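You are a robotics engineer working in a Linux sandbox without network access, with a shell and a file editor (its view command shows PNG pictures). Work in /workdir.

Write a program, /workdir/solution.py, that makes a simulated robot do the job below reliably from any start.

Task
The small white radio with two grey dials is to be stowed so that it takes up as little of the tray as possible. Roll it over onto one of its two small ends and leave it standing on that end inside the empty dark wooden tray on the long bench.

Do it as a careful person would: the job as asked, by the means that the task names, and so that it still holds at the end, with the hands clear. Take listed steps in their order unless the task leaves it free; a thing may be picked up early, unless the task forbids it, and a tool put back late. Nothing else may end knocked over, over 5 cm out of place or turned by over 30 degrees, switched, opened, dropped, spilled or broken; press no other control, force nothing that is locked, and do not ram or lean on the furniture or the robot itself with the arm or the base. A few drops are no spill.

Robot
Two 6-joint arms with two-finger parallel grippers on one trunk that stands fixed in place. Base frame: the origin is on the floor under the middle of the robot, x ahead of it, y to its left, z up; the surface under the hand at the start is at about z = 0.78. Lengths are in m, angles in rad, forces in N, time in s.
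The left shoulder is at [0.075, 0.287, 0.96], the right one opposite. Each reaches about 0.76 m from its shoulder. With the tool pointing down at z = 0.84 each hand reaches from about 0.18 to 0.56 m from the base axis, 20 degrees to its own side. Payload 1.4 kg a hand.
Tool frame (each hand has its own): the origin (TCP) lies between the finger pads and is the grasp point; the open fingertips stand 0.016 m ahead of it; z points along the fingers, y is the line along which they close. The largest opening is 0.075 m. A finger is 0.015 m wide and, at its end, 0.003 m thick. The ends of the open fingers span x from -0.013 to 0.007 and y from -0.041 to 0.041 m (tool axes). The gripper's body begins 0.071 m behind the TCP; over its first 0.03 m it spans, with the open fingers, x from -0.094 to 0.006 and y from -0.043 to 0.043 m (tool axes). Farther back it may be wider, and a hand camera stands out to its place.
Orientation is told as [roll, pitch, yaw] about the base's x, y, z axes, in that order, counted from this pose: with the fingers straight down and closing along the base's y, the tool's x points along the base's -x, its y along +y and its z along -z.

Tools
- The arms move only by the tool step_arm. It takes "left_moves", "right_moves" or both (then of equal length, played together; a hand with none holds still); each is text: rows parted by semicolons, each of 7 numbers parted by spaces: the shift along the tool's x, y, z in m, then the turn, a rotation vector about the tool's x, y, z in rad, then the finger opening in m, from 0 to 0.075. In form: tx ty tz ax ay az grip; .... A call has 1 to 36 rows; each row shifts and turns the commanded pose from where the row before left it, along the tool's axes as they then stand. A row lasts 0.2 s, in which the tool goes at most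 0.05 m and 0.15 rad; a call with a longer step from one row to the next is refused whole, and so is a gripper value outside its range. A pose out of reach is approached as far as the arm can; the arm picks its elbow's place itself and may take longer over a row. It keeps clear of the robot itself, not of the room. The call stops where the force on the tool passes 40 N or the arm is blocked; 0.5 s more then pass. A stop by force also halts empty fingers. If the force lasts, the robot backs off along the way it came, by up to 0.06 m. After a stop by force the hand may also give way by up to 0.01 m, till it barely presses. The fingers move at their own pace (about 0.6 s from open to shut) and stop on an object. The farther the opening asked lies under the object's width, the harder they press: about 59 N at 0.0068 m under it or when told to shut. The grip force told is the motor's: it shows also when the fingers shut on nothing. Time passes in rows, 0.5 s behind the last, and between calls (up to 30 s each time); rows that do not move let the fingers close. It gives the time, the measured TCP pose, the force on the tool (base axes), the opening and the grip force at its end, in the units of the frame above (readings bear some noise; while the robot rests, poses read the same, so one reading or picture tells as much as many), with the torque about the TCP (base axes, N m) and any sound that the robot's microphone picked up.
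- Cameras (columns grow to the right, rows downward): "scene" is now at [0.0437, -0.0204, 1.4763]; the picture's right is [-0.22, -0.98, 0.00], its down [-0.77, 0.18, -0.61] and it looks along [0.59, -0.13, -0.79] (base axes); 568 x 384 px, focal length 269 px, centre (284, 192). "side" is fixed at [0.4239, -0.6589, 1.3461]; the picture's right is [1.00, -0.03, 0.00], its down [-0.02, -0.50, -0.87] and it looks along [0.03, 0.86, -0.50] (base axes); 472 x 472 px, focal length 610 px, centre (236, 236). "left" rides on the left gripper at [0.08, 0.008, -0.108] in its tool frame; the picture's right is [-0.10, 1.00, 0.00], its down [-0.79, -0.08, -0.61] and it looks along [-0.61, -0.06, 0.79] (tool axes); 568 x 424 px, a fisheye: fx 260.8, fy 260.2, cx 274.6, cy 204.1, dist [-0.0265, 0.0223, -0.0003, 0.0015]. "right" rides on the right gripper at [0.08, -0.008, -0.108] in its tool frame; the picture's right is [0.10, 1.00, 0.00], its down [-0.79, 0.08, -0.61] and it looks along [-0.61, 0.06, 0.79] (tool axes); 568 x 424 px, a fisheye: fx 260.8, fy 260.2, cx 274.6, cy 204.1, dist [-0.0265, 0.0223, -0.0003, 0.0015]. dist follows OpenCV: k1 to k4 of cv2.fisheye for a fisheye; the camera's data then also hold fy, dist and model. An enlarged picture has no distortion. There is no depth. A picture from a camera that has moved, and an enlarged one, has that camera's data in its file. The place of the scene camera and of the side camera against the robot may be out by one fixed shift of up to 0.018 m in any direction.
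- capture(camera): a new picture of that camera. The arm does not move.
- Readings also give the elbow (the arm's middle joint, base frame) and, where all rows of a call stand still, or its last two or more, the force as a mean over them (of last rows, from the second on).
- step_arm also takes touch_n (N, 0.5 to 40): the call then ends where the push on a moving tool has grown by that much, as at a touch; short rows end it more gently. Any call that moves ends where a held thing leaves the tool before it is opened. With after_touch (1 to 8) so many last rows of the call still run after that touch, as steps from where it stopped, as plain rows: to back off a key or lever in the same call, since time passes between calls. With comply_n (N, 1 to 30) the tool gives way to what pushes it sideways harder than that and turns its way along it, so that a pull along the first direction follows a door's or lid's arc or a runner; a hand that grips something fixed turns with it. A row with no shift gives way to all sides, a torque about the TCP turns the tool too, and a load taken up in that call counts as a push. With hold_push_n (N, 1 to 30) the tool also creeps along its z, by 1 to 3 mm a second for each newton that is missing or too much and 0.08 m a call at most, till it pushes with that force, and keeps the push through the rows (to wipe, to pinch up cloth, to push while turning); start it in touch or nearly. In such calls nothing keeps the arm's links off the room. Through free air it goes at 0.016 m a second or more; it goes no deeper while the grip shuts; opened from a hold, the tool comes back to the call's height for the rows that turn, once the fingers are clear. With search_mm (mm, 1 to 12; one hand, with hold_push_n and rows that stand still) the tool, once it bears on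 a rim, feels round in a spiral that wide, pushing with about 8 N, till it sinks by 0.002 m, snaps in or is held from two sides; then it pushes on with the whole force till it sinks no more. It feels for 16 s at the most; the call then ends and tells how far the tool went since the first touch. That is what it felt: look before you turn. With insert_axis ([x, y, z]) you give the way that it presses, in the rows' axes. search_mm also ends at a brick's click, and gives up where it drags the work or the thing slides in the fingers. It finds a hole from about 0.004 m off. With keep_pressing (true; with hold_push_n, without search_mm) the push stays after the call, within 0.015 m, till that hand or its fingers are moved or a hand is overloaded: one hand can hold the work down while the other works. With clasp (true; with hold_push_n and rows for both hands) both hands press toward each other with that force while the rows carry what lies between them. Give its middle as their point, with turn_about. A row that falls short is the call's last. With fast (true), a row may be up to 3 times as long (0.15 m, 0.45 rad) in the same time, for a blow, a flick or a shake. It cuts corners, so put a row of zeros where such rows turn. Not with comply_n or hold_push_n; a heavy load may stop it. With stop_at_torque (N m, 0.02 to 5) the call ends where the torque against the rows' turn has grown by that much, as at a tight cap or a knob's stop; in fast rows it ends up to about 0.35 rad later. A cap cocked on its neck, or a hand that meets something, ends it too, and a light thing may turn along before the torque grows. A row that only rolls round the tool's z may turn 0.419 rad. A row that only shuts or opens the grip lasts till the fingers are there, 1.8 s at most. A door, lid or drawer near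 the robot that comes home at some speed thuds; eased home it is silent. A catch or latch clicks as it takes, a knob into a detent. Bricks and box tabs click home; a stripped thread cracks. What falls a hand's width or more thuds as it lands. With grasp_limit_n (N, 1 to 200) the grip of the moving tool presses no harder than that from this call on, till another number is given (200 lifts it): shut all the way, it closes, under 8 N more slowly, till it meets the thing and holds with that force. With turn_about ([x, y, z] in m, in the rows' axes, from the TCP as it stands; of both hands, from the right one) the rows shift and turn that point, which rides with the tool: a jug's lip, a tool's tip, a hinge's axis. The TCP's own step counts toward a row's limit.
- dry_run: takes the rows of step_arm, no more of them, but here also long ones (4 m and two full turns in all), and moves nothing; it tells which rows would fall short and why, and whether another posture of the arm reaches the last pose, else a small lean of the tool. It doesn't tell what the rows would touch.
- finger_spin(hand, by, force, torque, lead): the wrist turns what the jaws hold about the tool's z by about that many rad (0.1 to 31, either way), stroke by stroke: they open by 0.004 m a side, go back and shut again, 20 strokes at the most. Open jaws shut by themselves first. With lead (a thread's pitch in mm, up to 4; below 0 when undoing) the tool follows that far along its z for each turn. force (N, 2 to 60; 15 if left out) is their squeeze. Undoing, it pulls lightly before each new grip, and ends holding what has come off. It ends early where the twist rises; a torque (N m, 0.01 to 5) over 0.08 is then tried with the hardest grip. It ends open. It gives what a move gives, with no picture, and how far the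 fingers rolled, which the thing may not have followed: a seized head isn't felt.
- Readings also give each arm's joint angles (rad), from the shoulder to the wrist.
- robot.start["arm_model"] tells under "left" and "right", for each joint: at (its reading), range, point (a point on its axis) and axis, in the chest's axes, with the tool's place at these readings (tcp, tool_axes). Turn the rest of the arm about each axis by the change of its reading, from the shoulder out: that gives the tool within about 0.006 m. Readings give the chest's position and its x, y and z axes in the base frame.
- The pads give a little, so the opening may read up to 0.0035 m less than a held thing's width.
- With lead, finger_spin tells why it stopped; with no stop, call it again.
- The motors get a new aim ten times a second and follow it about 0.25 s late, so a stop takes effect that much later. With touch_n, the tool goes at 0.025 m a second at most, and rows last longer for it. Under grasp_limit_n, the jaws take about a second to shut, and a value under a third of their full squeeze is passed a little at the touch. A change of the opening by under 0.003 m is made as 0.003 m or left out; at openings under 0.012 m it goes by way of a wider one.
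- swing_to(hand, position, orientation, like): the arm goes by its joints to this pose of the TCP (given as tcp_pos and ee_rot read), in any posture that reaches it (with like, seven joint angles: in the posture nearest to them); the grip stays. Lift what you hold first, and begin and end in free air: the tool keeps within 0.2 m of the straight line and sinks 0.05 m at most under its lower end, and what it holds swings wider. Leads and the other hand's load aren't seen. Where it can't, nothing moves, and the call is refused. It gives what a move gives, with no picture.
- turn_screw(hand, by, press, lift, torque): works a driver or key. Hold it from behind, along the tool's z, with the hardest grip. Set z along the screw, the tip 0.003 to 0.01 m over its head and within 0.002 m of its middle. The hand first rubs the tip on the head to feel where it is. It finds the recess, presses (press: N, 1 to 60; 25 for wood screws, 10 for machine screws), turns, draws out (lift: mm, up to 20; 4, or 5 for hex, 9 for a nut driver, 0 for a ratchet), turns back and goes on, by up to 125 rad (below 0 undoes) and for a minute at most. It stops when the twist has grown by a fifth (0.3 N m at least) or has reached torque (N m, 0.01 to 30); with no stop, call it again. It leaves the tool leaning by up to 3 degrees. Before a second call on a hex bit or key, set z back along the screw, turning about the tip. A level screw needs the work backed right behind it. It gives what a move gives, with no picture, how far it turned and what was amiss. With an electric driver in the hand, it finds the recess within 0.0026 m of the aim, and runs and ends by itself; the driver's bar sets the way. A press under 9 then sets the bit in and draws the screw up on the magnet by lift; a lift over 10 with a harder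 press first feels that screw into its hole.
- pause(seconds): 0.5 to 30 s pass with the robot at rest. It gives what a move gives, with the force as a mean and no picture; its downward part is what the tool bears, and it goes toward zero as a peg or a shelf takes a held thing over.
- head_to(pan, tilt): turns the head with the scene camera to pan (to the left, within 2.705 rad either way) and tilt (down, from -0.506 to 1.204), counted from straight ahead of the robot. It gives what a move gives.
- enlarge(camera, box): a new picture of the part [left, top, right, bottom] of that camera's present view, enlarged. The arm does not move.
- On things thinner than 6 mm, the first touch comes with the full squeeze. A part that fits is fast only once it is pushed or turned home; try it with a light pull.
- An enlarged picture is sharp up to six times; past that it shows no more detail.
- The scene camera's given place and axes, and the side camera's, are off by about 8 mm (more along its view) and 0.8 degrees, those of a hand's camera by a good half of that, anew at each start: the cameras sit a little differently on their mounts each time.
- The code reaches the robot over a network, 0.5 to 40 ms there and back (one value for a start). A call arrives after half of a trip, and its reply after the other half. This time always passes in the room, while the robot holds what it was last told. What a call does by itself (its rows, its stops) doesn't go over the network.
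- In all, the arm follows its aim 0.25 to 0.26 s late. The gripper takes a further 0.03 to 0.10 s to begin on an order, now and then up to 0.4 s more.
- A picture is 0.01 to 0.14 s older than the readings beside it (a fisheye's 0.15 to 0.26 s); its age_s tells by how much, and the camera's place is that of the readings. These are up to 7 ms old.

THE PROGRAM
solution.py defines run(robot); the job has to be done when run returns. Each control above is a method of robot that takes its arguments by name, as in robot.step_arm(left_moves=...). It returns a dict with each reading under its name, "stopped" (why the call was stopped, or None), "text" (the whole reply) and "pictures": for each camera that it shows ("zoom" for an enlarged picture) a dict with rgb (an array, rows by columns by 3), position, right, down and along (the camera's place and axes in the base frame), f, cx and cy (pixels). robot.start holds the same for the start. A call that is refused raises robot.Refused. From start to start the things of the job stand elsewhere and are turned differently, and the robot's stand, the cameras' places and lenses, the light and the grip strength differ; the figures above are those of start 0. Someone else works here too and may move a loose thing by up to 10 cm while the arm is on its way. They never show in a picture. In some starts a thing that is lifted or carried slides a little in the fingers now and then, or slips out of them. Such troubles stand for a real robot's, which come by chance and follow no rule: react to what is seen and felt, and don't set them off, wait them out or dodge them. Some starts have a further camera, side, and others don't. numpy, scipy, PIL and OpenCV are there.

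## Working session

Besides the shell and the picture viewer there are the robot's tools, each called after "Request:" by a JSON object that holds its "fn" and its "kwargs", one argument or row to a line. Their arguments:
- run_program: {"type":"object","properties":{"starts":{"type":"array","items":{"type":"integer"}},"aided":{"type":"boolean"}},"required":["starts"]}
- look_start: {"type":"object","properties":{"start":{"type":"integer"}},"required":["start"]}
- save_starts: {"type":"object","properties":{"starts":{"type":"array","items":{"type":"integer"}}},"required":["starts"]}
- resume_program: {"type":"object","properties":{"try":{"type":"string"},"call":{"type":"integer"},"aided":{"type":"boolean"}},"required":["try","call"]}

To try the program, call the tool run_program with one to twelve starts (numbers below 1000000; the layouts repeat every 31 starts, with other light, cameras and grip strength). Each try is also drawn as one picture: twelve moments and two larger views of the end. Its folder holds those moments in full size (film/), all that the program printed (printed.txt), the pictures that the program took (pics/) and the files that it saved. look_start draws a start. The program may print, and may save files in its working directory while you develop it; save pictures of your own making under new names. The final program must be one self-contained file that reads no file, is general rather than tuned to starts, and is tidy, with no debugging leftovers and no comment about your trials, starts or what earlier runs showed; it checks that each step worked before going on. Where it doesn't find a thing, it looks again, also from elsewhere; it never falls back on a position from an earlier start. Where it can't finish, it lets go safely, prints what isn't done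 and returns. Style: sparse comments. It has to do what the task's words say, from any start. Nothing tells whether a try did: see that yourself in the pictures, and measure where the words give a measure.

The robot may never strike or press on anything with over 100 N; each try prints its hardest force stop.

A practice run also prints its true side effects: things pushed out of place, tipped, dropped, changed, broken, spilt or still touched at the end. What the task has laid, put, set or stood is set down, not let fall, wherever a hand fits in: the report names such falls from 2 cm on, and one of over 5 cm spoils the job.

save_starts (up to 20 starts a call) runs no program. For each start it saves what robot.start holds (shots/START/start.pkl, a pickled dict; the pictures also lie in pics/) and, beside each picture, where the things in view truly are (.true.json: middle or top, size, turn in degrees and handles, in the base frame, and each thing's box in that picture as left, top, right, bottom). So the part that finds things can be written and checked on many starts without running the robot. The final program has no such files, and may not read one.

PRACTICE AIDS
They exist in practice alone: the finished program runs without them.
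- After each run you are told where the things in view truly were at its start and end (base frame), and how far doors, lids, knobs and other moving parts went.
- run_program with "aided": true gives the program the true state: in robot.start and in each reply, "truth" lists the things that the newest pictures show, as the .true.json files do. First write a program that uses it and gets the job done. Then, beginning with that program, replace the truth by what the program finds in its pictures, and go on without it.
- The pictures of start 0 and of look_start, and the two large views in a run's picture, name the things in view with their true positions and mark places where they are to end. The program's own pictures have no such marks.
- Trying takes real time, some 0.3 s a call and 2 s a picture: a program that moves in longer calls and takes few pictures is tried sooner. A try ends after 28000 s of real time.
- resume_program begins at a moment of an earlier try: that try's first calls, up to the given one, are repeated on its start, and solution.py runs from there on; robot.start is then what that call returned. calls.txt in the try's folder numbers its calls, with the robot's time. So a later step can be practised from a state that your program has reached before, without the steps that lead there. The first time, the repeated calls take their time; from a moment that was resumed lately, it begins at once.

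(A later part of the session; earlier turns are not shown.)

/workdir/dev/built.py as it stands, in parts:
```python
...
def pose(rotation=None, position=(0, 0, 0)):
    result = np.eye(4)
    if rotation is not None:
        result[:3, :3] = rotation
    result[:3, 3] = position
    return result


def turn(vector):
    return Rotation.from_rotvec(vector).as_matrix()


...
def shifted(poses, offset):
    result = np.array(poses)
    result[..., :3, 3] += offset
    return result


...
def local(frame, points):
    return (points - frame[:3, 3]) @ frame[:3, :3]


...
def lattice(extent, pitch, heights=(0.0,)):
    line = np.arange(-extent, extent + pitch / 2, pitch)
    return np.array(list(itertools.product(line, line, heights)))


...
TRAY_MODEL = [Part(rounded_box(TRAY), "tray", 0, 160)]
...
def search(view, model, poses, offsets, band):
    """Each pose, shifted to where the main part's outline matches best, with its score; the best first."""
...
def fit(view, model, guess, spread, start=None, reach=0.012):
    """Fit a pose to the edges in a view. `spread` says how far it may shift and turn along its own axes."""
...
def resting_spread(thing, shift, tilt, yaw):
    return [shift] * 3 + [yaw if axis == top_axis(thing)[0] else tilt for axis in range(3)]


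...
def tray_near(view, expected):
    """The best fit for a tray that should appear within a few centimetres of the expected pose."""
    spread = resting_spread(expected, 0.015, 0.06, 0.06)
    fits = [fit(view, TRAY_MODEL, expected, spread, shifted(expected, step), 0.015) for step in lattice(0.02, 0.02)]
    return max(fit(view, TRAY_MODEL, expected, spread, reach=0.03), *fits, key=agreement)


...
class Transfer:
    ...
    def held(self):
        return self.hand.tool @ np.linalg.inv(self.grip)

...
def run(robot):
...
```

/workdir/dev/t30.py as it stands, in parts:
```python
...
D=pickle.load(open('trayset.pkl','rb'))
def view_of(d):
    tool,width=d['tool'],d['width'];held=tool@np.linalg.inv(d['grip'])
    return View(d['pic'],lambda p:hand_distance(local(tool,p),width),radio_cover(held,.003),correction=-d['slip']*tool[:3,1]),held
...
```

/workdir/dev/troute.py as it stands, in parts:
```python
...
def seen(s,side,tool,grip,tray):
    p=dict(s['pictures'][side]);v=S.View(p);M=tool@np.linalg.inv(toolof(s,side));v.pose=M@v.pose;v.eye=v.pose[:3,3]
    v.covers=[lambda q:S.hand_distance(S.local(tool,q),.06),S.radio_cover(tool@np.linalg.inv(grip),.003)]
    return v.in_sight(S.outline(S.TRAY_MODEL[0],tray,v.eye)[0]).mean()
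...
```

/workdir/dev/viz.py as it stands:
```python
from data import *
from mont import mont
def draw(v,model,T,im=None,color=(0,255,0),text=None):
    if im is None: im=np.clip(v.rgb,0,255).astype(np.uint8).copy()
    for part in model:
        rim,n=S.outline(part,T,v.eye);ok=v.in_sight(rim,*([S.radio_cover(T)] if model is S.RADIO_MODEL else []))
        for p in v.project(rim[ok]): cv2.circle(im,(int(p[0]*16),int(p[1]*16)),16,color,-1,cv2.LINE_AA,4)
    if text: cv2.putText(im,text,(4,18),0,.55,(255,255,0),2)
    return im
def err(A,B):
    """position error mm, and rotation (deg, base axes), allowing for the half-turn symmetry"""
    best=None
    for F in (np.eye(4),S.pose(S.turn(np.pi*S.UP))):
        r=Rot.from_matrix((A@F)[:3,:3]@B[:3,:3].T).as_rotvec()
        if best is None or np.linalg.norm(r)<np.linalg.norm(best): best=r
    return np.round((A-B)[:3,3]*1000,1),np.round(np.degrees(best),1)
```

View /workdir/pics/a.png

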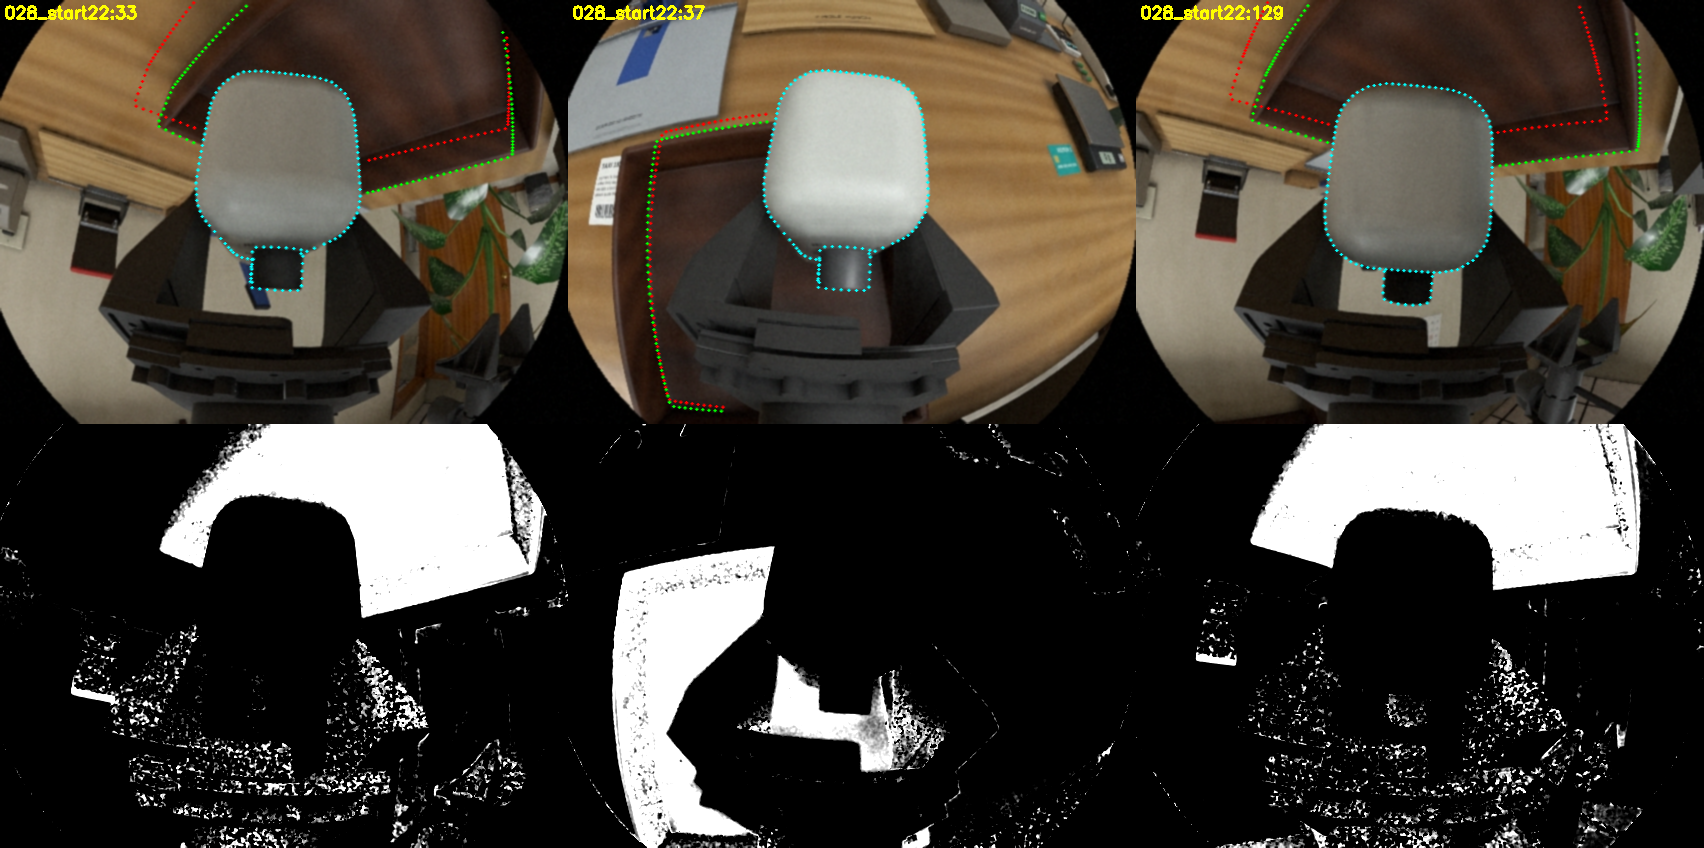

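```bash
cd /workdir/dev; cat > t41.py <<'E'
from t30 import *
import time
from multiprocessing import Pool
def old(view,g): return tray_near(view,g)
def wide(view,g,ext=.04,hs=(-.02,0,.02),sh=.015,reach=.015,pitch=.02):
    sp=resting_spread(g,sh,.06,.06)
    return max([fit(view,TRAY_MODEL,g,sp,shifted(g,o),reach) for o in lattice(ext,pitch,hs)],key=agreement)
def wide2(view,g): return wide(view,g,.05,(-.02,.02),.02,.02,.025)
def wide3(view,g): return wide(view,g,.05,(0,),.02,.025,.025)
def srch(view,g):
    sp=resting_spread(g,.02,.06,.06)
    starts=[m for _,m in search(view,TRAY_MODEL,shifted(np.array([g]*9),lattice(.035,.035)),lattice(.015,.0075,(-.024,-.012,0,.012,.024)),.008)]
    return max([fit(view,TRAY_MODEL,g,sp,s,.02) for s in [g]+starts],key=agreement)
F=(old,wide,wide2,wide3,srch)
def case(i):
    d=D[i];rng=np.random.default_rng(i);view,held=view_of(d);c=held[:3,3];out=[]
    ref=wide(view,d['bias']@d['tray'])
    if ref.seen[0]<.15: return []
    for k in range(3):
        if k==0: g=d['bias']@d['tray']
        else:
            R=turn(rng.normal(0,.04,3));g=pose(R,c-R@c+rng.normal(0,.013,3))@ref.pose
        row=[]
        for f in F:
            t=time.process_time();s=f(view,g);t=time.process_time()-t
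            e=np.linalg.norm(d['tray'][:3,:3]@local(s.pose,c)-d['rel'])
            row.append((e,s.found[0]/max(s.seen[0],.01),s.found[0],t))
        out.append((d['run'],d['n'],k,row))
    return out
if __name__=='__main__':
    with Pool(2) as P: R=sum(P.map(case,range(len(D)),1),[])
    pickle.dump(R,open('t41.pkl','wb'))
    for real in (True,False):
        A=np.array([r[3] for r in R if (r[2]==0)==real]);print('real' if real else 'perturbed',len(A))
        for j,f in enumerate(F):
            e,q,fo,t=A[:,j].T;acc=(q>.6)&(fo>.1)
            print(f.__name__.ljust(6),'>10mm',(e>.01).sum(),'>20mm',(e>.02).sum(),'rejected',(~acc).sum(),'accepted&>12mm',(acc&(e>.012)).sum(),'t %.1f'%t.mean())
    for r in R:
        if r[2]==0 and max(x[0] for x in r[3])>.01: print(r[0],r[1],[(round(x[0]*1000),round(float(x[1]),2)) for x in r[3]])
E
timeout 570 python t41.py
```

```text
(no output)
```

```bash
cd /workdir/dev; cat > t42.py <<'E'
from t41 import *
print(len(D))
d=D[5];v,h=view_of(d)
for f in F:
    t=time.process_time();w=time.time();f(v,d['bias']@d['tray']);print(f.__name__,time.process_time()-t,time.time()-w)
import cProfile,pstats
cProfile.run("wide(v,d['bias']@d['tray'])",'/tmp/p');pstats.Stats('/tmp/p').sort_stats('cumtime').print_stats(14)
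E
python t42.py | cut -c1-150; echo $OMP_NUM_THREADS $OPENBLAS_NUM_THREADS
```

```text
149
old 0.231573731 0.2316138744354248
wide 1.7378502510000002 1.7380433082580566
wide2 1.157179175 1.1572415828704834
wide3 0.5672597620000004 0.5673949718475342
srch 0.23176994100000048 0.23180389404296875
Sun Dec 27 19:03:11 2026    /tmp/p

         662427 function calls in 1.870 seconds

   Ordered by: cumulative time
   List reduced from 203 to 14 due to restriction <14>

   ncalls  tottime  percall  cumtime  percall filename:lineno(function)
        1    0.000    0.000    1.870    1.870 {built-in method builtins.exec}
        1    0.000    0.000    1.870    1.870 <string>:1(<module>)
        1    0.000    0.000    1.870    1.870 /workdir/dev/t41.py:5(wide)
       75    0.069    0.001    1.869    0.025 /workdir/dev/built.py:674(fit)
      600    0.133    0.000    0.922    0.002 /workdir/dev/built.py:569(in_sight)
      600    0.002    0.000    0.553    0.001 /workdir/dev/built.py:586(<lambda>)
      600    0.003    0.000    0.516    0.001 /workdir/dev/built.py:239(radio_distance)
      600    0.064    0.000    0.489    0.001 /workdir/dev/built.py:646(edges)
    22950    0.457    0.000    0.457    0.000 {method 'reduce' of 'numpy.ufunc' objects}
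      600    0.057    0.000    0.398    0.001 /workdir/dev/built.py:92(box_distance)
      600    0.000    0.000    0.235    0.000 {method 'max' of 'numpy.ndarray' objects}
     3000    0.005    0.000    0.211    0.000 /workdir/dev/built.py:577(sample)
```

```bash
cd /workdir/dev; sed -i 's/^F=(old,wide,wide2,wide3,srch)/F=(old,wide,wide3,srch)/' t41.py; python t41.py
```

```text
Still running in the background as job /tmp/bash_jobs.1000/154a924963d6 (pid 5903).
```

```bash
cat /tmp/bash_jobs.1000/154a924963d6/stdout; cat /tmp/bash_jobs.1000/154a924963d6/rc; cd /workdir; ls src dev; wc -l src/*
```

```text
real 142
old    >10mm 19 >20mm 15 rejected 14 accepted&>12mm 6 t 0.2
wide   >10mm 11 >20mm 4 rejected 2 accepted&>12mm 10 t 1.7
wide3  >10mm 15 >20mm 5 rejected 2 accepted&>12mm 10 t 0.6
srch   >10mm 17 >20mm 3 rejected 2 accepted&>12mm 10 t 0.2
perturbed 284
old    >10mm 46 >20mm 17 rejected 4 accepted&>12mm 33 t 0.2
wide   >10mm 37 >20mm 16 rejected 4 accepted&>12mm 25 t 1.7
wide3  >10mm 39 >20mm 13 rejected 4 accepted&>12mm 25 t 0.6
srch   >10mm 40 >20mm 14 rejected 4 accepted&>12mm 27 t 0.2
018_start23 282 [(14, 0.84), (2, 0.9), (14, 0.83), (14, 0.83)]
023_start26 104 [(14, 0.76), (2, 0.97), (2, 0.97), (2, 0.97)]
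024_start13 121 [(18, 0.98), (18, 0.98), (18, 0.98), (18, 0.98)]
024_start19 26 [(10, 0.79), (10, 0.79), (10, 0.79), (10, 0.79)]
024_start4 70 [(22, 0.86), (22, 0.86), (22, 0.86), (22, 0.86)]
024_start7 54 [(10, 0.98), (10, 0.98), (10, 0.98), (10, 0.98)]
027_start23 26 [(2, 0.98), (2, 0.98), (2, 0.98), (11, 0.9)]
027_start23 37 [(4, 0.84), (63, 0.93), (63, 0.93), (4, 0.81)]
028_start1 22 [(50, 0.28), (15, 1.0), (12, 0.98), (12, 0.98)]
028_start10 22 [(66, 0.73), (65, 0.78), (65, 0.75), (68, 0.73)]
028_start14 22 [(58, 0.73), (68, 0.79), (67, 0.79), (69, 0.78)]
028_start22 33 [(27, 0.58), (5, 0.7), (6, 0.68), (6, 0.7)]
028_start22 37 [(39, 0.47), (15, 1.0), (23, 0.96), (13, 1.0)]
028_start22 45 [(36, 0.38), (5, 0.97), (12, 1.0), (12, 1.0)]
028_start22 49 [(32, 0.39), (13, 1.0), (11, 1.0), (11, 1.0)]
028_start22 58 [(38, 0.4), (3, 0.96), (12, 1.0), (12, 1.0)]
028_start22 62 [(33, 0.39), (3, 0.96), (2, 0.95), (2, 0.95)]
028_start22 70 [(31, 0.41), (4, 0.96), (2, 0.96), (12, 1.0)]
028_start22 74 [(36, 0.43), (15, 1.0), (12, 1.0), (12, 1.0)]
028_start22 81 [(36, 0.38), (4, 0.96), (1, 0.96), (12, 1.0)]
028_start22 85 [(30, 0.4), (14, 1.0), (12, 1.0), (12, 1.0)]
028_start22 92 [(36, 0.4), (4, 0.96), (1, 0.96), (1, 0.96)]
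0
dev:
acc.py
aided1.py
built.py
col.py
common.py
data.py
drops.py
ed.py
faketray.py
force.py
g.py
gripset.pkl
kin0.py
logwrap.py
m.png
m2.png
m3.png
m4.png
m5.png
mkreplay.py
mkset.py
mont.py
mont_a.png
mont_b.png
mont_c.png
mont_d.png
o1.txt
o2.txt
rep.py
sag.py
showlog.py
sight.txt
sightref.pkl
sightset.pkl
t1.py
t10.py
t11.py
t12.py
t13.py
t14.py
t15.py
t16.py
t2.py
t20.py
t21.py
t22.py
t23.py
t24.py
t25.py
t26.py
t27.py
t28.py
t29.py
t3.py
t30.py
t31.py
t32.py
t33.py
t34.py
t35.py
t36.py
t37.py
t38.py
t39.py
t4.py
t40.py
t41.pkl
t41.py
t42.py
t5.py
t6.py
t7.py
t8.py
t9.py
tnone.py
tplan.py
trayset.pkl
troute.py
tsight.py
viz.py

src:
a_base.py
b_kin.py
c_plan.py
d1_cam.py
d2_find.py
e_motion.py
f_survey.py
g_job.py
   96 src/a_base.py
   99 src/b_kin.py
  318 src/c_plan.py
  189 src/d1_cam.py
  112 src/d2_find.py
  122 src/e_motion.py
   99 src/f_survey.py
  272 src/g_job.py
 1307 total
```

```bash
cd /workdir; cat src/d2_find.py; cat dev/t41.py
```

```text
def seeds(view, material, height, size, count):
    """Places over the bench where a patch of that size stands out in that material."""
    grid = np.stack(np.meshgrid(np.arange(0.18, 0.9, 0.01), np.arange(-0.7, 0.7, 0.01), height), axis=-1)[:, :, 0]
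    amount = view.likeness(material, grid)
    contrast = ndimage.gaussian_filter(amount, size * 25) - ndimage.gaussian_filter(amount, size * 75)
    peaks = (contrast == ndimage.maximum_filter(contrast, 7)) & (contrast > 0.1)
    return grid[peaks][np.argsort(-contrast[peaks])[:count]]


def spun(thing, step, full_turn=180):
    return [pose(turn(yaw * UP) @ thing[:3, :3], thing[:3, 3]) for yaw in np.radians(np.arange(0, full_turn, step))]


def resting_spread(thing, shift, tilt, yaw):
    return [shift] * 3 + [yaw if axis == top_axis(thing)[0] else tilt for axis in range(3)]


def tray_candidates(view):
    places = seeds(view, "tray", BENCH + TRAY.half[2], 0.25, 4)
    poses = [thing for place in places for thing in spun(pose(None, place), 7.5)]
    return search(view, TRAY_MODEL, poses, lattice(0.08, 0.01), 0.012)


def refine_tray(view, guess):
    """The best fit near the guess, trying both ways round for the long side."""
    fits = []
    for yaw in (0, np.pi / 2):
        thing = search(view, TRAY_MODEL, [guess @ pose(turn(yaw * UP))], lattice(0.02, 0.005), 0.008)[0][1]
        fits.append(fit(view, TRAY_MODEL, thing, resting_spread(thing, 0.02, 0.012, 0.1), reach=0.016))
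    return max(fits, key=lambda sighting: sighting.found[0])


def agreement(sighting):
    """The share of the outline that lies on an edge, less the share that is in sight but does not."""
    return 2 * sighting.found[0] - sighting.seen[0]


def tray_near(view, expected):
    """The best fit for a tray that should appear within a few centimetres of the expected pose."""
    spread = resting_spread(expected, 0.015, 0.06, 0.06)
    fits = [fit(view, TRAY_MODEL, expected, spread, shifted(expected, step), 0.015) for step in lattice(0.02, 0.02)]
    return max(fit(view, TRAY_MODEL, expected, spread, reach=0.03), *fits, key=agreement)


def bench_poses(view, place, up, step, full_turn=180):
    """The radio with its own direction `up` on top, at each heading, in line with that place and on the bench."""
    thing = pose(turn_between(up, UP))
    ray = (view.eye - place) / (view.eye - place)[2]
    return spun(shifted(thing, place + (BENCH - underside(thing) - place[2]) * ray), step, full_turn)


def radio_candidates(view):
    """The best match for each white patch of about the radio's size."""
    matches = []
    for place in seeds(view, "white", BENCH + 0.05, 0.08, 8):
        poses = [thing for up in np.eye(3) for thing in bench_poses(view, place, up, 15)]
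        matches.append(search(view, RADIO_MODEL, poses, lattice(0.048, 0.008), 0.007)[0])
    return sorted(matches, key=lambda match: -match[0])


def conviction(sighting):
    """How well body and dials bear a sighting out."""
    dials = np.sum(sighting.found[1:] - 0.4 * sighting.seen[1:])
    return sighting.found[0] / max(sighting.seen[0], 0.7) + 0.25 * dials


def with_dials(view, body, spread, reach):
    """The best fit of the whole radio, over the four ways in which it fills that body."""
    flips = (np.eye(3), *(turn(np.pi * axis) for axis in np.eye(3)))
    return max((fit(view, RADIO_MODEL, body @ pose(flip), spread, reach=reach) for flip in flips), key=conviction)


def flat_radio(view, place):
    """The best fit near that place for a radio that rests on an end, on a face or upright."""
    fits = []
    for up in np.eye(3):
        body = search(view, RADIO_MODEL, bench_poses(view, place, up, 7.5), lattice(0.048, 0.006), 0.005)[0][1]
        spread = resting_spread(body, 0.02, 0.015, 0.15)
        fits.append(with_dials(view, levelled(fit(view, RADIO_MODEL[:1], body, spread).pose), spread, 0.004))
    return max(fits, key=conviction)


def leaning_radio(view, place):
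    """The best fit near that place for a radio at any slant."""
    ups = [np.array([np.sin(pitch), np.cos(pitch) * np.sin(roll), np.cos(pitch) * np.cos(roll)])
           for pitch in np.radians(np.arange(0, 76, 15)) for roll in np.radians(np.arange(-60, 91, 30))]
    matches = [match for up in ups for match in
               search(view, RADIO_MODEL, bench_poses(view, place, up, 15, 360), lattice(0.024, 0.008), 0.006)[:2]]
    spread = [0.012] * 3 + [0.3] * 3
    bodies = [fit(view, RADIO_MODEL[:1], body, spread).pose for _, body in sorted(matches, key=lambda m: -m[0])[:12]]
    return max((with_dials(view, body, spread, 0.008) for body in bodies), key=conviction)


def radio_near(view, radio, expected, tolerance):
    """The best fit for a radio that should appear within the tolerance of the expected pose."""
    offsets = lattice(tolerance, tolerance / 7, np.linspace(-0.5, 0.5, 5) * tolerance)
    match = search(view, RADIO_MODEL, [expected], offsets, 0.005)[0][1]
    starts = [expected, *(shifted(match, offset) for offset in lattice(0.012, 0.012))]
    doubt = 0.035 if gap(levelled(radio), radio)[1] < 0.01 else 0.1
    fits = [fit(view, RADIO_MODEL, radio, [0.02] * 3 + [doubt] * 3, start) for start in starts]
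    return max(fits, key=lambda sighting: conviction(sighting) - 0.1 * gap(expected, sighting.pose)[0] / tolerance)


def hand_distance(points, width):
    """Roughly the distance of points, given in the tool frame, from the fingers and the gripper's body."""
    x, y, depth = points[..., 0], np.abs(points[..., 1]) - width / 2, 0.017 - points[..., 2]
    fingers = np.max([-y, y - 0.005 - 0.36 * depth, x - 0.009, -x - 0.014 - depth, -depth, depth - 0.09], axis=0)
    plate = np.max([0.083 - depth, depth - 0.105, x - 0.006, -x - 0.1, np.abs(points[..., 1]) - 0.046], axis=0)
    wrist = np.maximum(0.083 - depth, np.hypot(x + 0.04, points[..., 1]) - 0.042)
    return np.min([fingers, plate, wrist], axis=0)
from t30 import *
import time
from multiprocessing import Pool
def old(view,g): return tray_near(view,g)
def wide(view,g,ext=.04,hs=(-.02,0,.02),sh=.015,reach=.015,pitch=.02):
    sp=resting_spread(g,sh,.06,.06)
    return max([fit(view,TRAY_MODEL,g,sp,shifted(g,o),reach) for o in lattice(ext,pitch,hs)],key=agreement)
def wide2(view,g): return wide(view,g,.05,(-.02,.02),.02,.02,.025)
def wide3(view,g): return wide(view,g,.05,(0,),.02,.025,.025)
def srch(view,g):
    sp=resting_spread(g,.02,.06,.06)
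    starts=[m for _,m in search(view,TRAY_MODEL,shifted(np.array([g]*9),lattice(.035,.035)),lattice(.015,.0075,(-.024,-.012,0,.012,.024)),.008)]
    return max([fit(view,TRAY_MODEL,g,sp,s,.02) for s in [g]+starts],key=agreement)
F=(old,wide,wide3,srch)
def case(i):
    d=D[i];rng=np.random.default_rng(i);view,held=view_of(d);c=held[:3,3];out=[]
    ref=wide(view,d['bias']@d['tray'])
    if ref.seen[0]<.15: return []
    for k in range(3):
        if k==0: g=d['bias']@d['tray']
        else:
            R=turn(rng.normal(0,.04,3));g=pose(R,c-R@c+rng.normal(0,.013,3))@ref.pose
        row=[]
        for f in F:
            t=time.process_time();s=f(view,g);t=time.process_time()-t
            e=np.linalg.norm(d['tray'][:3,:3]@local(s.pose,c)-d['rel'])
            row.append((e,s.found[0]/max(s.seen[0],.01),s.found[0],t))
        out.append((d['run'],d['n'],k,row))
    return out
if __name__=='__main__':
    with Pool(2) as P: R=sum(P.map(case,range(len(D)),1),[])
    pickle.dump(R,open('t41.pkl','wb'))
    for real in (True,False):
        A=np.array([r[3] for r in R if (r[2]==0)==real]);print('real' if real else 'perturbed',len(A))
        for j,f in enumerate(F):
            e,q,fo,t=A[:,j].T;acc=(q>.6)&(fo>.1)
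            print(f.__name__.ljust(6),'>10mm',(e>.01).sum(),'>20mm',(e>.02).sum(),'rejected',(~acc).sum(),'accepted&>12mm',(acc&(e>.012)).sum(),'t %.1f'%t.mean())
    for r in R:
        if r[2]==0 and max(x[0] for x in r[3])>.01: print(r[0],r[1],[(round(x[0]*1000),round(float(x[1]),2)) for x in r[3]])
```

```bash
cd /workdir; cat src/a_base.py src/b_kin.py src/d1_cam.py
```

```text
"""Roll the white radio onto one of its small ends and stand it inside the wooden tray."""
import itertools
from collections import namedtuple

import cv2
import numpy as np
from scipy import ndimage
from scipy.spatial.transform import Rotation

BENCH = 0.78
UP = np.array([0.0, 0.0, 1.0])

# Rounded boxes. The radio's x runs along it, its y across its faces, its z toward the dials.
Shape = namedtuple("Shape", "half radius")
RADIO = Shape(np.array([0.075, 0.030, 0.035]), 0.018)
TRAY = Shape(np.array([0.125, 0.135, 0.0275]), 0.004)
DIAL_TOPS = np.array([[-0.033, -0.003, 0.052], [0.033, -0.003, 0.052]])
DIAL_RADIUS = 0.011
RADIO_WEIGHT = 5.0
TRAY_WALL = 0.010
TRAY_FLOOR = 0.004
WOOD = np.array([168.0, 125.0, 77.0])

OPEN = 0.075
FINGERTIP = 0.016
TOOL_DOWN = np.diag([-1.0, 1.0, -1.0])
WRIST_IN_TOOL = np.array([-0.044, 0.0, -0.1663])


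class Setback(Exception):
    """A step did not work out."""


# ---------------------------------------------------------------- poses

def pose(rotation=None, position=(0, 0, 0)):
    result = np.eye(4)
    if rotation is not None:
        result[:3, :3] = rotation
    result[:3, 3] = position
    return result


def turn(vector):
    return Rotation.from_rotvec(vector).as_matrix()


def turn_between(a, b):
    """The smallest rotation that takes direction a to direction b."""
    axis = np.cross(a, b)
    length = np.linalg.norm(axis)
    return turn(axis / max(length, 1e-9) * np.arctan2(length, a @ b))


def shifted(poses, offset):
    result = np.array(poses)
    result[..., :3, 3] += offset
    return result


def transform(poses, points):
    return points @ np.swapaxes(poses[..., :3, :3], -1, -2) + poses[..., None, :3, 3]


def local(frame, points):
    return (points - frame[:3, 3]) @ frame[:3, :3]


def difference(a, b):
    """Shift and rotation vector that lead from pose a to pose b, in a's axes."""
    step = np.linalg.inv(a) @ b
    return step[:3, 3], Rotation.from_matrix(step[:3, :3]).as_rotvec()


def gap(a, b):
    return tuple(np.linalg.norm(part) for part in difference(a, b))


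def angle(a, b):
    return np.arctan2(np.linalg.norm(np.cross(a, b)), a @ b)


def unit(vectors):
    return vectors / np.maximum(np.linalg.norm(vectors, axis=-1, keepdims=True), 1e-12)


def lattice(extent, pitch, heights=(0.0,)):
    line = np.arange(-extent, extent + pitch / 2, pitch)
    return np.array(list(itertools.product(line, line, heights)))


def box_distance(points, half, radius=0.0):
    excess = np.abs(points) - (half - radius)
    outside = np.linalg.norm(np.maximum(excess, 0), axis=-1)
    return outside + np.minimum(excess.max(axis=-1), 0) - radius


# ---------------------------------------------------------------- arm

class Kinematics:
    """Closed-form kinematics of one arm; joint vectors leave out the robot's fixed third entry."""
    MOVING = [0, 1, 3, 4, 5, 6]
    STIFFNESS = np.array([80.0, 80.0, 80.0, 10.0, 10.0, 10.0])
    FRICTION = np.array([0.0035, 0.010, 0.006, 0.005, 0.006, 0.004])
    UPRIGHT = np.array([0, 0, 1, 1, 1, 0]) * np.pi / 2

    def __init__(self, model, chest):
        self.axes = unit(np.array(model["axis"])[self.MOVING])
        self.points = np.array(model["point"])[self.MOVING] + chest
        self.at = np.array(model["at"])[self.MOVING]
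        self.limits = np.array(model["range"])[self.MOVING]
        self.tool = pose(Rotation.from_matrix(np.array(model["tool_axes"]).T).as_matrix(),
                         np.array(model["tcp"]) + chest)
        moves = self._moves(self.UPRIGHT)
        points = np.array([transform(m, p[None])[0] for m, p in zip(moves, self.points)])
        axes = np.array([m[:3, :3] @ a for m, a in zip(moves, self.axes)])
        wrist = transform(moves[-1] @ self.tool, WRIST_IN_TOOL[None])[0]
        self.signs = np.sign([axes[0, 2], axes[4, 0], -axes[5, 2]])
        self.base = np.append(points[0, :2], points[1, 2])
        self.shoulder = points[1, 0] - points[0, 0]
        self.upper = points[2, 2] - points[1, 2]
        forearm = points[3] - points[2]
        self.fore, self.crook = np.hypot(forearm[0], forearm[2]), np.arctan2(forearm[2], forearm[0])
        self.drop = points[3, 2] - wrist[2]

    def _moves(self, joints):
        moves, total = [], np.eye(4)
        for axis, point, change in zip(self.axes, self.points, np.clip(joints, *self.limits.T) - self.at):
            rotation = turn(axis * change)
            total = total @ pose(rotation, point - rotation @ point)
            moves.append(total)
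        return moves

    def forward(self, joints):
        return self._moves(joints)[-1] @ self.tool

    def inverse(self, tools):
        """Joint angles for tool poses, their margin to the limits (rad), and the wrist motors' places."""
        x, z = tools[..., :3, 0], tools[..., :3, 2]
        wrist = transform(tools, WRIST_IN_TOOL[None])[..., 0, :]
        radial = unit((wrist - self.base) * [1, 1, 0])
        pitch = np.arctan2(-(z * radial).sum(-1), -z[..., 2])
        sideways = np.arcsin(np.clip((z * np.cross(UP, radial)).sum(-1), -1, 1))
        cos, sin = np.cos(pitch)[..., None], np.sin(pitch)[..., None]
        ahead = cos * radial - sin * UP
        roll = np.arctan2(-(x * np.cross(z, ahead)).sum(-1), -(x * ahead).sum(-1))
        knuckle = wrist + self.drop * (sin * radial + cos * UP)
        out = ((knuckle - self.base) * radial).sum(-1) - self.shoulder
        height = knuckle[..., 2] - self.base[2]
        cos_bend = (out ** 2 + height ** 2 - self.upper ** 2 - self.fore ** 2) / (2 * self.upper * self.fore)
        bend = np.arccos(np.clip(cos_bend, -1, 1))
        lean = np.arctan2(out, height) - np.arctan2(self.fore * np.sin(bend), self.upper + self.fore * np.cos(bend))
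        elbow = bend + self.crook
        joints = np.stack([self.signs[0] * np.arctan2(radial[..., 1], radial[..., 0]), lean, elbow,
                           pitch - lean - elbow + np.pi, self.signs[1] * sideways + np.pi / 2,
                           self.signs[2] * roll], axis=-1)
        margin = np.minimum(joints - self.limits[:, 0], self.limits[:, 1] - joints).min(-1)
        margin = np.minimum(margin, 4 * (0.95 - cos_bend))
        return joints, margin, np.stack([knuckle, wrist + 0.065 * ahead], axis=-2)

    def sag(self, joints, load):
        """How far each joint gives way under a weight (N) in the fingers."""
        moves = self._moves(joints)
        held = (moves[-1] @ self.tool @ [0, 0, 0.015, 1])[:3]
        levers = [m[:3, :3] @ axis @ np.cross(UP, held - transform(m, point[None])[0])
                  for m, axis, point in zip(moves, self.axes, self.points)]
        return load * np.array(levers) / self.STIFFNESS

    def eased(self, tools, margin=0.12):
        """The tool poses, each tipped outward about its TCP as far as it takes to be well within reach."""
        tips = np.arange(0, 0.5, 0.02).reshape(-1, *[1] * (tools.ndim - 2))
        spins = tips[..., None] * np.cross(unit((tools[..., :3, 3] - self.base) * [1, 1, 0]), UP)
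        options = np.array([tools] * len(tips))
        options[..., :3, :3] = turn(spins.reshape(-1, 3)).reshape(*spins.shape, 3) @ tools[..., :3, :3]
        best = np.argmax(np.minimum(self.inverse(options)[1], margin) - 0.4 * tips, axis=0)
        return np.take_along_axis(options, best[None, ..., None, None], axis=0)[0]

    def heading(self, tool):
        return self.signs[0] * self.inverse(tool)[0][0]

    def retracted(self, heading):
        """A pose close to the shoulder, high above everything on the bench."""
        rotation = turn(heading * UP)
        return pose(rotation @ TOOL_DOWN, rotation @ [0.24, 0, 1.01] + self.base * [1, 1, 0])

    def path(self, *waypoints):
        """Tool poses that lead through the waypoints, evenly spaced in the joints."""
        joints = self.inverse(np.array(waypoints))[0]
        poses = []
        for a, b in zip(joints, joints[1:]):
            probe = [self.forward(q) for q in np.linspace(a, b, 5)]
            steps = np.array([gap(p, q) for p, q in zip(probe, probe[1:])]) / [0.032, 0.11]
            count = max(1, int(np.ceil(max(4 * steps.max(), np.abs(b - a).max() / 0.1))))
            poses += [self.forward(q) for q in np.linspace(a, b, count + 1)[1:]]
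        return np.array(poses)


# ---------------------------------------------------------------- seeing

def ramp(values, low, high):
    return np.clip((values - low) / (high - low), 0, 1)


def materials(rgb):
    """How much each pixel looks like each material; the bench's wood sets white balance and exposure."""
    logs = np.log(rgb + 3)
    red, green, blue = logs.transpose(2, 0, 1)
    bench = (red - blue > 0.6) & (red - green < 0.46 * (red - blue)) & (green > np.log(60))
    usual = np.log(WOOD)
    red, green, blue = (logs - (np.median(logs[bench], axis=0) - usual if bench.sum() > 500 else 0)).transpose(2, 0, 1)
    warmth, light = red - blue, green - usual[1]
    redness = (red - green) / np.maximum(warmth, 0.2)
    neutral = ramp(warmth, 0.55, 0.35)
    pale = neutral * ramp(light, -0.7, -0.3)
    tray = ramp(warmth, 0.15, 0.35) * ramp(redness, 0.44, 0.52) * ramp(light, -0.2, -0.5) * ramp(light, -2.6, -2.1)
    return {"light": light, "neutral": neutral, "pale": pale, "white": neutral * ramp(light, -0.1, 0.25),
            "wood": (1 - neutral) * ramp(redness, 0.54, 0.46), "tray": tray,
            "finger": ramp(light, -0.2, -0.6) * ramp(red - green, 0.3, 0.15)}


class View:
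    """A picture with its camera. Each cover gives the distance of points from a thing that hides others."""

    def __init__(self, picture, *covers, correction=(0, 0, 0)):
        axes = np.column_stack([picture["right"], picture["down"], picture["along"]])
        self.correction = correction
        self.pose = pose(Rotation.from_matrix(axes).as_matrix(), np.add(picture["position"], correction))
        self.eye = self.pose[:3, 3]
        self.focal = np.array([picture["f"], picture.get("fy", picture["f"])])
        self.centre = np.array([picture["cx"], picture["cy"]]) - 0.5
        self.fisheye = picture["dist"] if picture.get("model") == "fisheye" else None
        self.rgb = cv2.GaussianBlur(picture["rgb"].astype(np.float32), (0, 0), 0.8)
        self.size = np.array(self.rgb.shape[1::-1])
        self.maps = materials(self.rgb)
        self.covers = list(covers)

    def project(self, points):
        rays = local(self.pose, points)
        across = np.maximum(np.linalg.norm(rays[..., :2], axis=-1, keepdims=True), 1e-9)
        theta = np.minimum(np.arctan2(across, rays[..., 2:]), 1.5)
        if self.fisheye is None:
            spread = np.tan(theta)
        else:
            spread = theta * np.polyval([*self.fisheye[::-1], 1], theta ** 2)
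        return self.centre + self.focal * rays[..., :2] / across * spread

    def in_frame(self, pixels):
        lit = self.fisheye is None or np.linalg.norm(pixels - self.centre, axis=-1) < 1.1 * self.focal[0]
        return ((pixels > 2) & (pixels < self.size - 3)).all(-1) & lit

    def in_sight(self, points, *covers):
        rays = points[:, None] + np.arange(0.004, 0.36, 0.005)[:, None] * unit(self.eye - points)[:, None]
        before_eye = (self.eye - rays) @ self.pose[:3, 2] < 0
        seen = self.in_frame(self.project(points))
        for distance in (*self.covers, *covers):
            seen &= ~((distance(rays) < -0.001) & before_eye).any(-1)
        return seen

    def sample(self, image, pixels):
        flat = pixels.reshape(-1, 2).T[::-1]
        return ndimage.map_coordinates(image, flat, order=1).reshape(pixels.shape[:-1])

    def likeness(self, material, points):
        return self.sample(self.maps[material], self.project(points))


def radio_cover(radio, margin=0.0):
    return lambda points: radio_distance(local(radio, points), RADIO.radius) - margin


def tray_cover(tray, margin=0.003):
    return lambda points: wall_distance(tray, points) - margin


def rounded_box(shape):
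    grid = np.array([p for p in itertools.product(range(6), repeat=3) if sum(p) == 5], float)
    octant = shape.half - shape.radius + shape.radius * unit(np.sin(grid * np.pi / 10))
    return np.vstack([octant * signs for signs in itertools.product((-1, 1), repeat=3)])


def dial(top):
    angles = np.linspace(0, 2 * np.pi, 24, endpoint=False)
    ring = top + DIAL_RADIUS * np.column_stack([np.cos(angles), np.sin(angles), 0 * angles])
    return np.vstack([ring, ring - (top[2] - RADIO.half[2]) * UP])


# A model is a list of convex parts; `brightness` tells if a part is lighter or darker than what is around it.
Part = namedtuple("Part", "points material brightness samples")
RADIO_MODEL = [Part(rounded_box(RADIO), "pale", 1, 100), *(Part(dial(top), "neutral", -1, 24) for top in DIAL_TOPS)]
FINGER_WEDGE = np.array([[-3, 37.5, 16], [-3, 40.5, 16], [-18, 37.5, 1], [0, 47, -12]]) / 1000
FINGER_MODEL = [Part(FINGER_WEDGE * [1, side, 1], "finger", -1, 60) for side in (-1, 1)]
TRAY_MODEL = [Part(rounded_box(TRAY), "tray", 0, 160)]

# Per part, `seen` is the share of its outline that is in sight and `found` the share that lies on an edge.
Sighting = namedtuple("Sighting", "pose seen found")


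def outline(part, thing, eye):
    """Points on a part's outline as seen from the eye, and the outward normals there (base frame)."""
    points = transform(thing, part.points)
    rays = points - eye
    sight = unit(unit(rays).mean(0))
    flat = rays @ turn_between(UP, sight)
    hull = cv2.convexHull((flat[:, :2] / np.maximum(flat[:, 2:], 1e-3)).astype(np.float32), returnPoints=False)
    loop = points[np.append(hull, hull[0])]
    lengths = np.cumsum([0, *np.linalg.norm(np.diff(unit(loop - eye), axis=0), axis=1)])
    places = (np.arange(part.samples) + 0.5) / part.samples * lengths[-1]
    rim = np.column_stack([np.interp(places, lengths, column) for column in loop.T])
    segment = np.searchsorted(lengths, places)
    normals = unit(np.cross(loop[segment] - loop[segment - 1], rim - eye))
    return rim, normals * np.sign(((rim - points.mean(0)) * normals).sum(-1))[:, None]


def search(view, model, poses, offsets, band):
    """Each pose, shifted to where the main part's outline matches best, with its score; the best first."""
    part = model[0]._replace(samples=48)
    found = []
    for thing in poses:
        rim, normals = outline(part, thing, view.eye)
        inner = view.likeness(part.material, rim - band * normals + offsets[:, None])
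        outer = view.likeness(part.material, rim + band * normals + offsets[:, None])
        core = view.likeness(part.material, (rim[::3] + rim.mean(0)) / 2 + offsets[:, None])
        scores = (inner * (1 - 0.7 * outer)).mean(-1) * (0.7 + 0.3 * core.mean(-1))
        found.append((scores.max(), shifted(thing, offsets[np.argmax(scores)])))
    return sorted(found, key=lambda match: -match[0])


def edges(view, part, rim, normals, reach):
    """Look along each normal for the part's edge. Gives direction, distance (px), strength and px per m."""
    pixels = view.project(rim)
    stretch = (view.project(rim + 0.001 * normals) - pixels) / 0.001
    directions, scale = unit(stretch), np.median(np.linalg.norm(stretch, axis=-1))
    span = int(max(3, reach * scale))
    steps = np.arange(-span - 4, span + 5)
    lines = pixels[:, None] + steps[:, None] * directions[:, None]

    def either_side(material):
        values = ndimage.uniform_filter1d(view.sample(view.maps[material], lines), 3, axis=1)
        return values[:, 1:-7], values[:, 7:-1]

    inner_light, outer_light = either_side("light")
    inside, outside = either_side(part.material)
    contrast = ramp(part.brightness * (inner_light - outer_light), 0.1, 0.35)
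    outside = np.maximum(1 - outside, contrast)
    colours = np.stack([view.sample(channel, lines) for channel in view.rgb.transpose(2, 0, 1)], axis=-1)
    slope = np.linalg.norm(np.gradient(colours, axis=1), axis=-1)
    before, middle, after = slope[:, 3:-5], slope[:, 4:-4], slope[:, 5:-3]
    peaks = (middle >= before) & (middle > after)
    strength = inside * outside * peaks * middle / (middle + 3) * view.in_frame(lines[:, 4:-4])
    best = np.arange(len(rim)), np.argmax(strength * (1 - 0.4 * (steps[4:-4] / span) ** 2), axis=1)
    fraction = 0.5 * (after - before)[best] / np.maximum((2 * middle - before - after)[best], 1e-6)
    distance = steps[4:-4][best[1]] + np.clip(fraction, -0.5, 0.5)
    return directions, distance, ramp(strength[best], 0.1, 0.5), scale


def fit(view, model, guess, spread, start=None, reach=0.012):
    """Fit a pose to the edges in a view. `spread` says how far it may shift and turn along its own axes."""
    thing = guess if start is None else start
    prior = np.diag(1 / np.array(spread) ** 2)
    nudges = np.array([pose(turn(n[3:]), n[:3]) for n in np.eye(6) * 1e-4])
    for reach in np.geomspace(reach, 0.002, 8):
        own = [radio_cover(thing)] if model is RADIO_MODEL else []
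        seen, found, terms = np.zeros(len(model)), np.zeros(len(model)), []
        for index, part in enumerate(model):
            rim, normals = outline(part, thing, view.eye)
            visible = view.in_sight(rim, *own)
            if visible.sum() < 4:
                continue
            rim, normals = rim[visible], normals[visible]
            directions, distance, strength, scale = edges(view, part, rim, normals, reach)
            moved = view.project(transform(thing @ nudges, local(thing, rim))) - view.project(rim)
            terms.append(((moved * directions).sum(-1).T / 1e-4, distance, strength,
                          np.full(len(rim), max(1.0, 0.3 * reach * scale))))
            seen[index] = visible.mean()
            found[index] = np.sum(strength * (np.abs(distance) < max(1.5, 0.0012 * scale))) / part.samples
        if not terms:
            break
        rows, misses, weights, tolerances = map(np.concatenate, zip(*terms))
        away, step = np.concatenate(difference(guess, thing)), np.zeros(6)
        for _ in range(5):
            trust = weights / (1 + ((misses - rows @ step) / tolerances) ** 2) / (2 * tolerances) ** 2
            step = np.linalg.solve(rows.T * trust @ rows + prior, rows.T * trust @ misses - prior @ away)
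        thing = thing @ pose(turn(step[3:]), step[:3])
    return Sighting(thing, seen, found)
```

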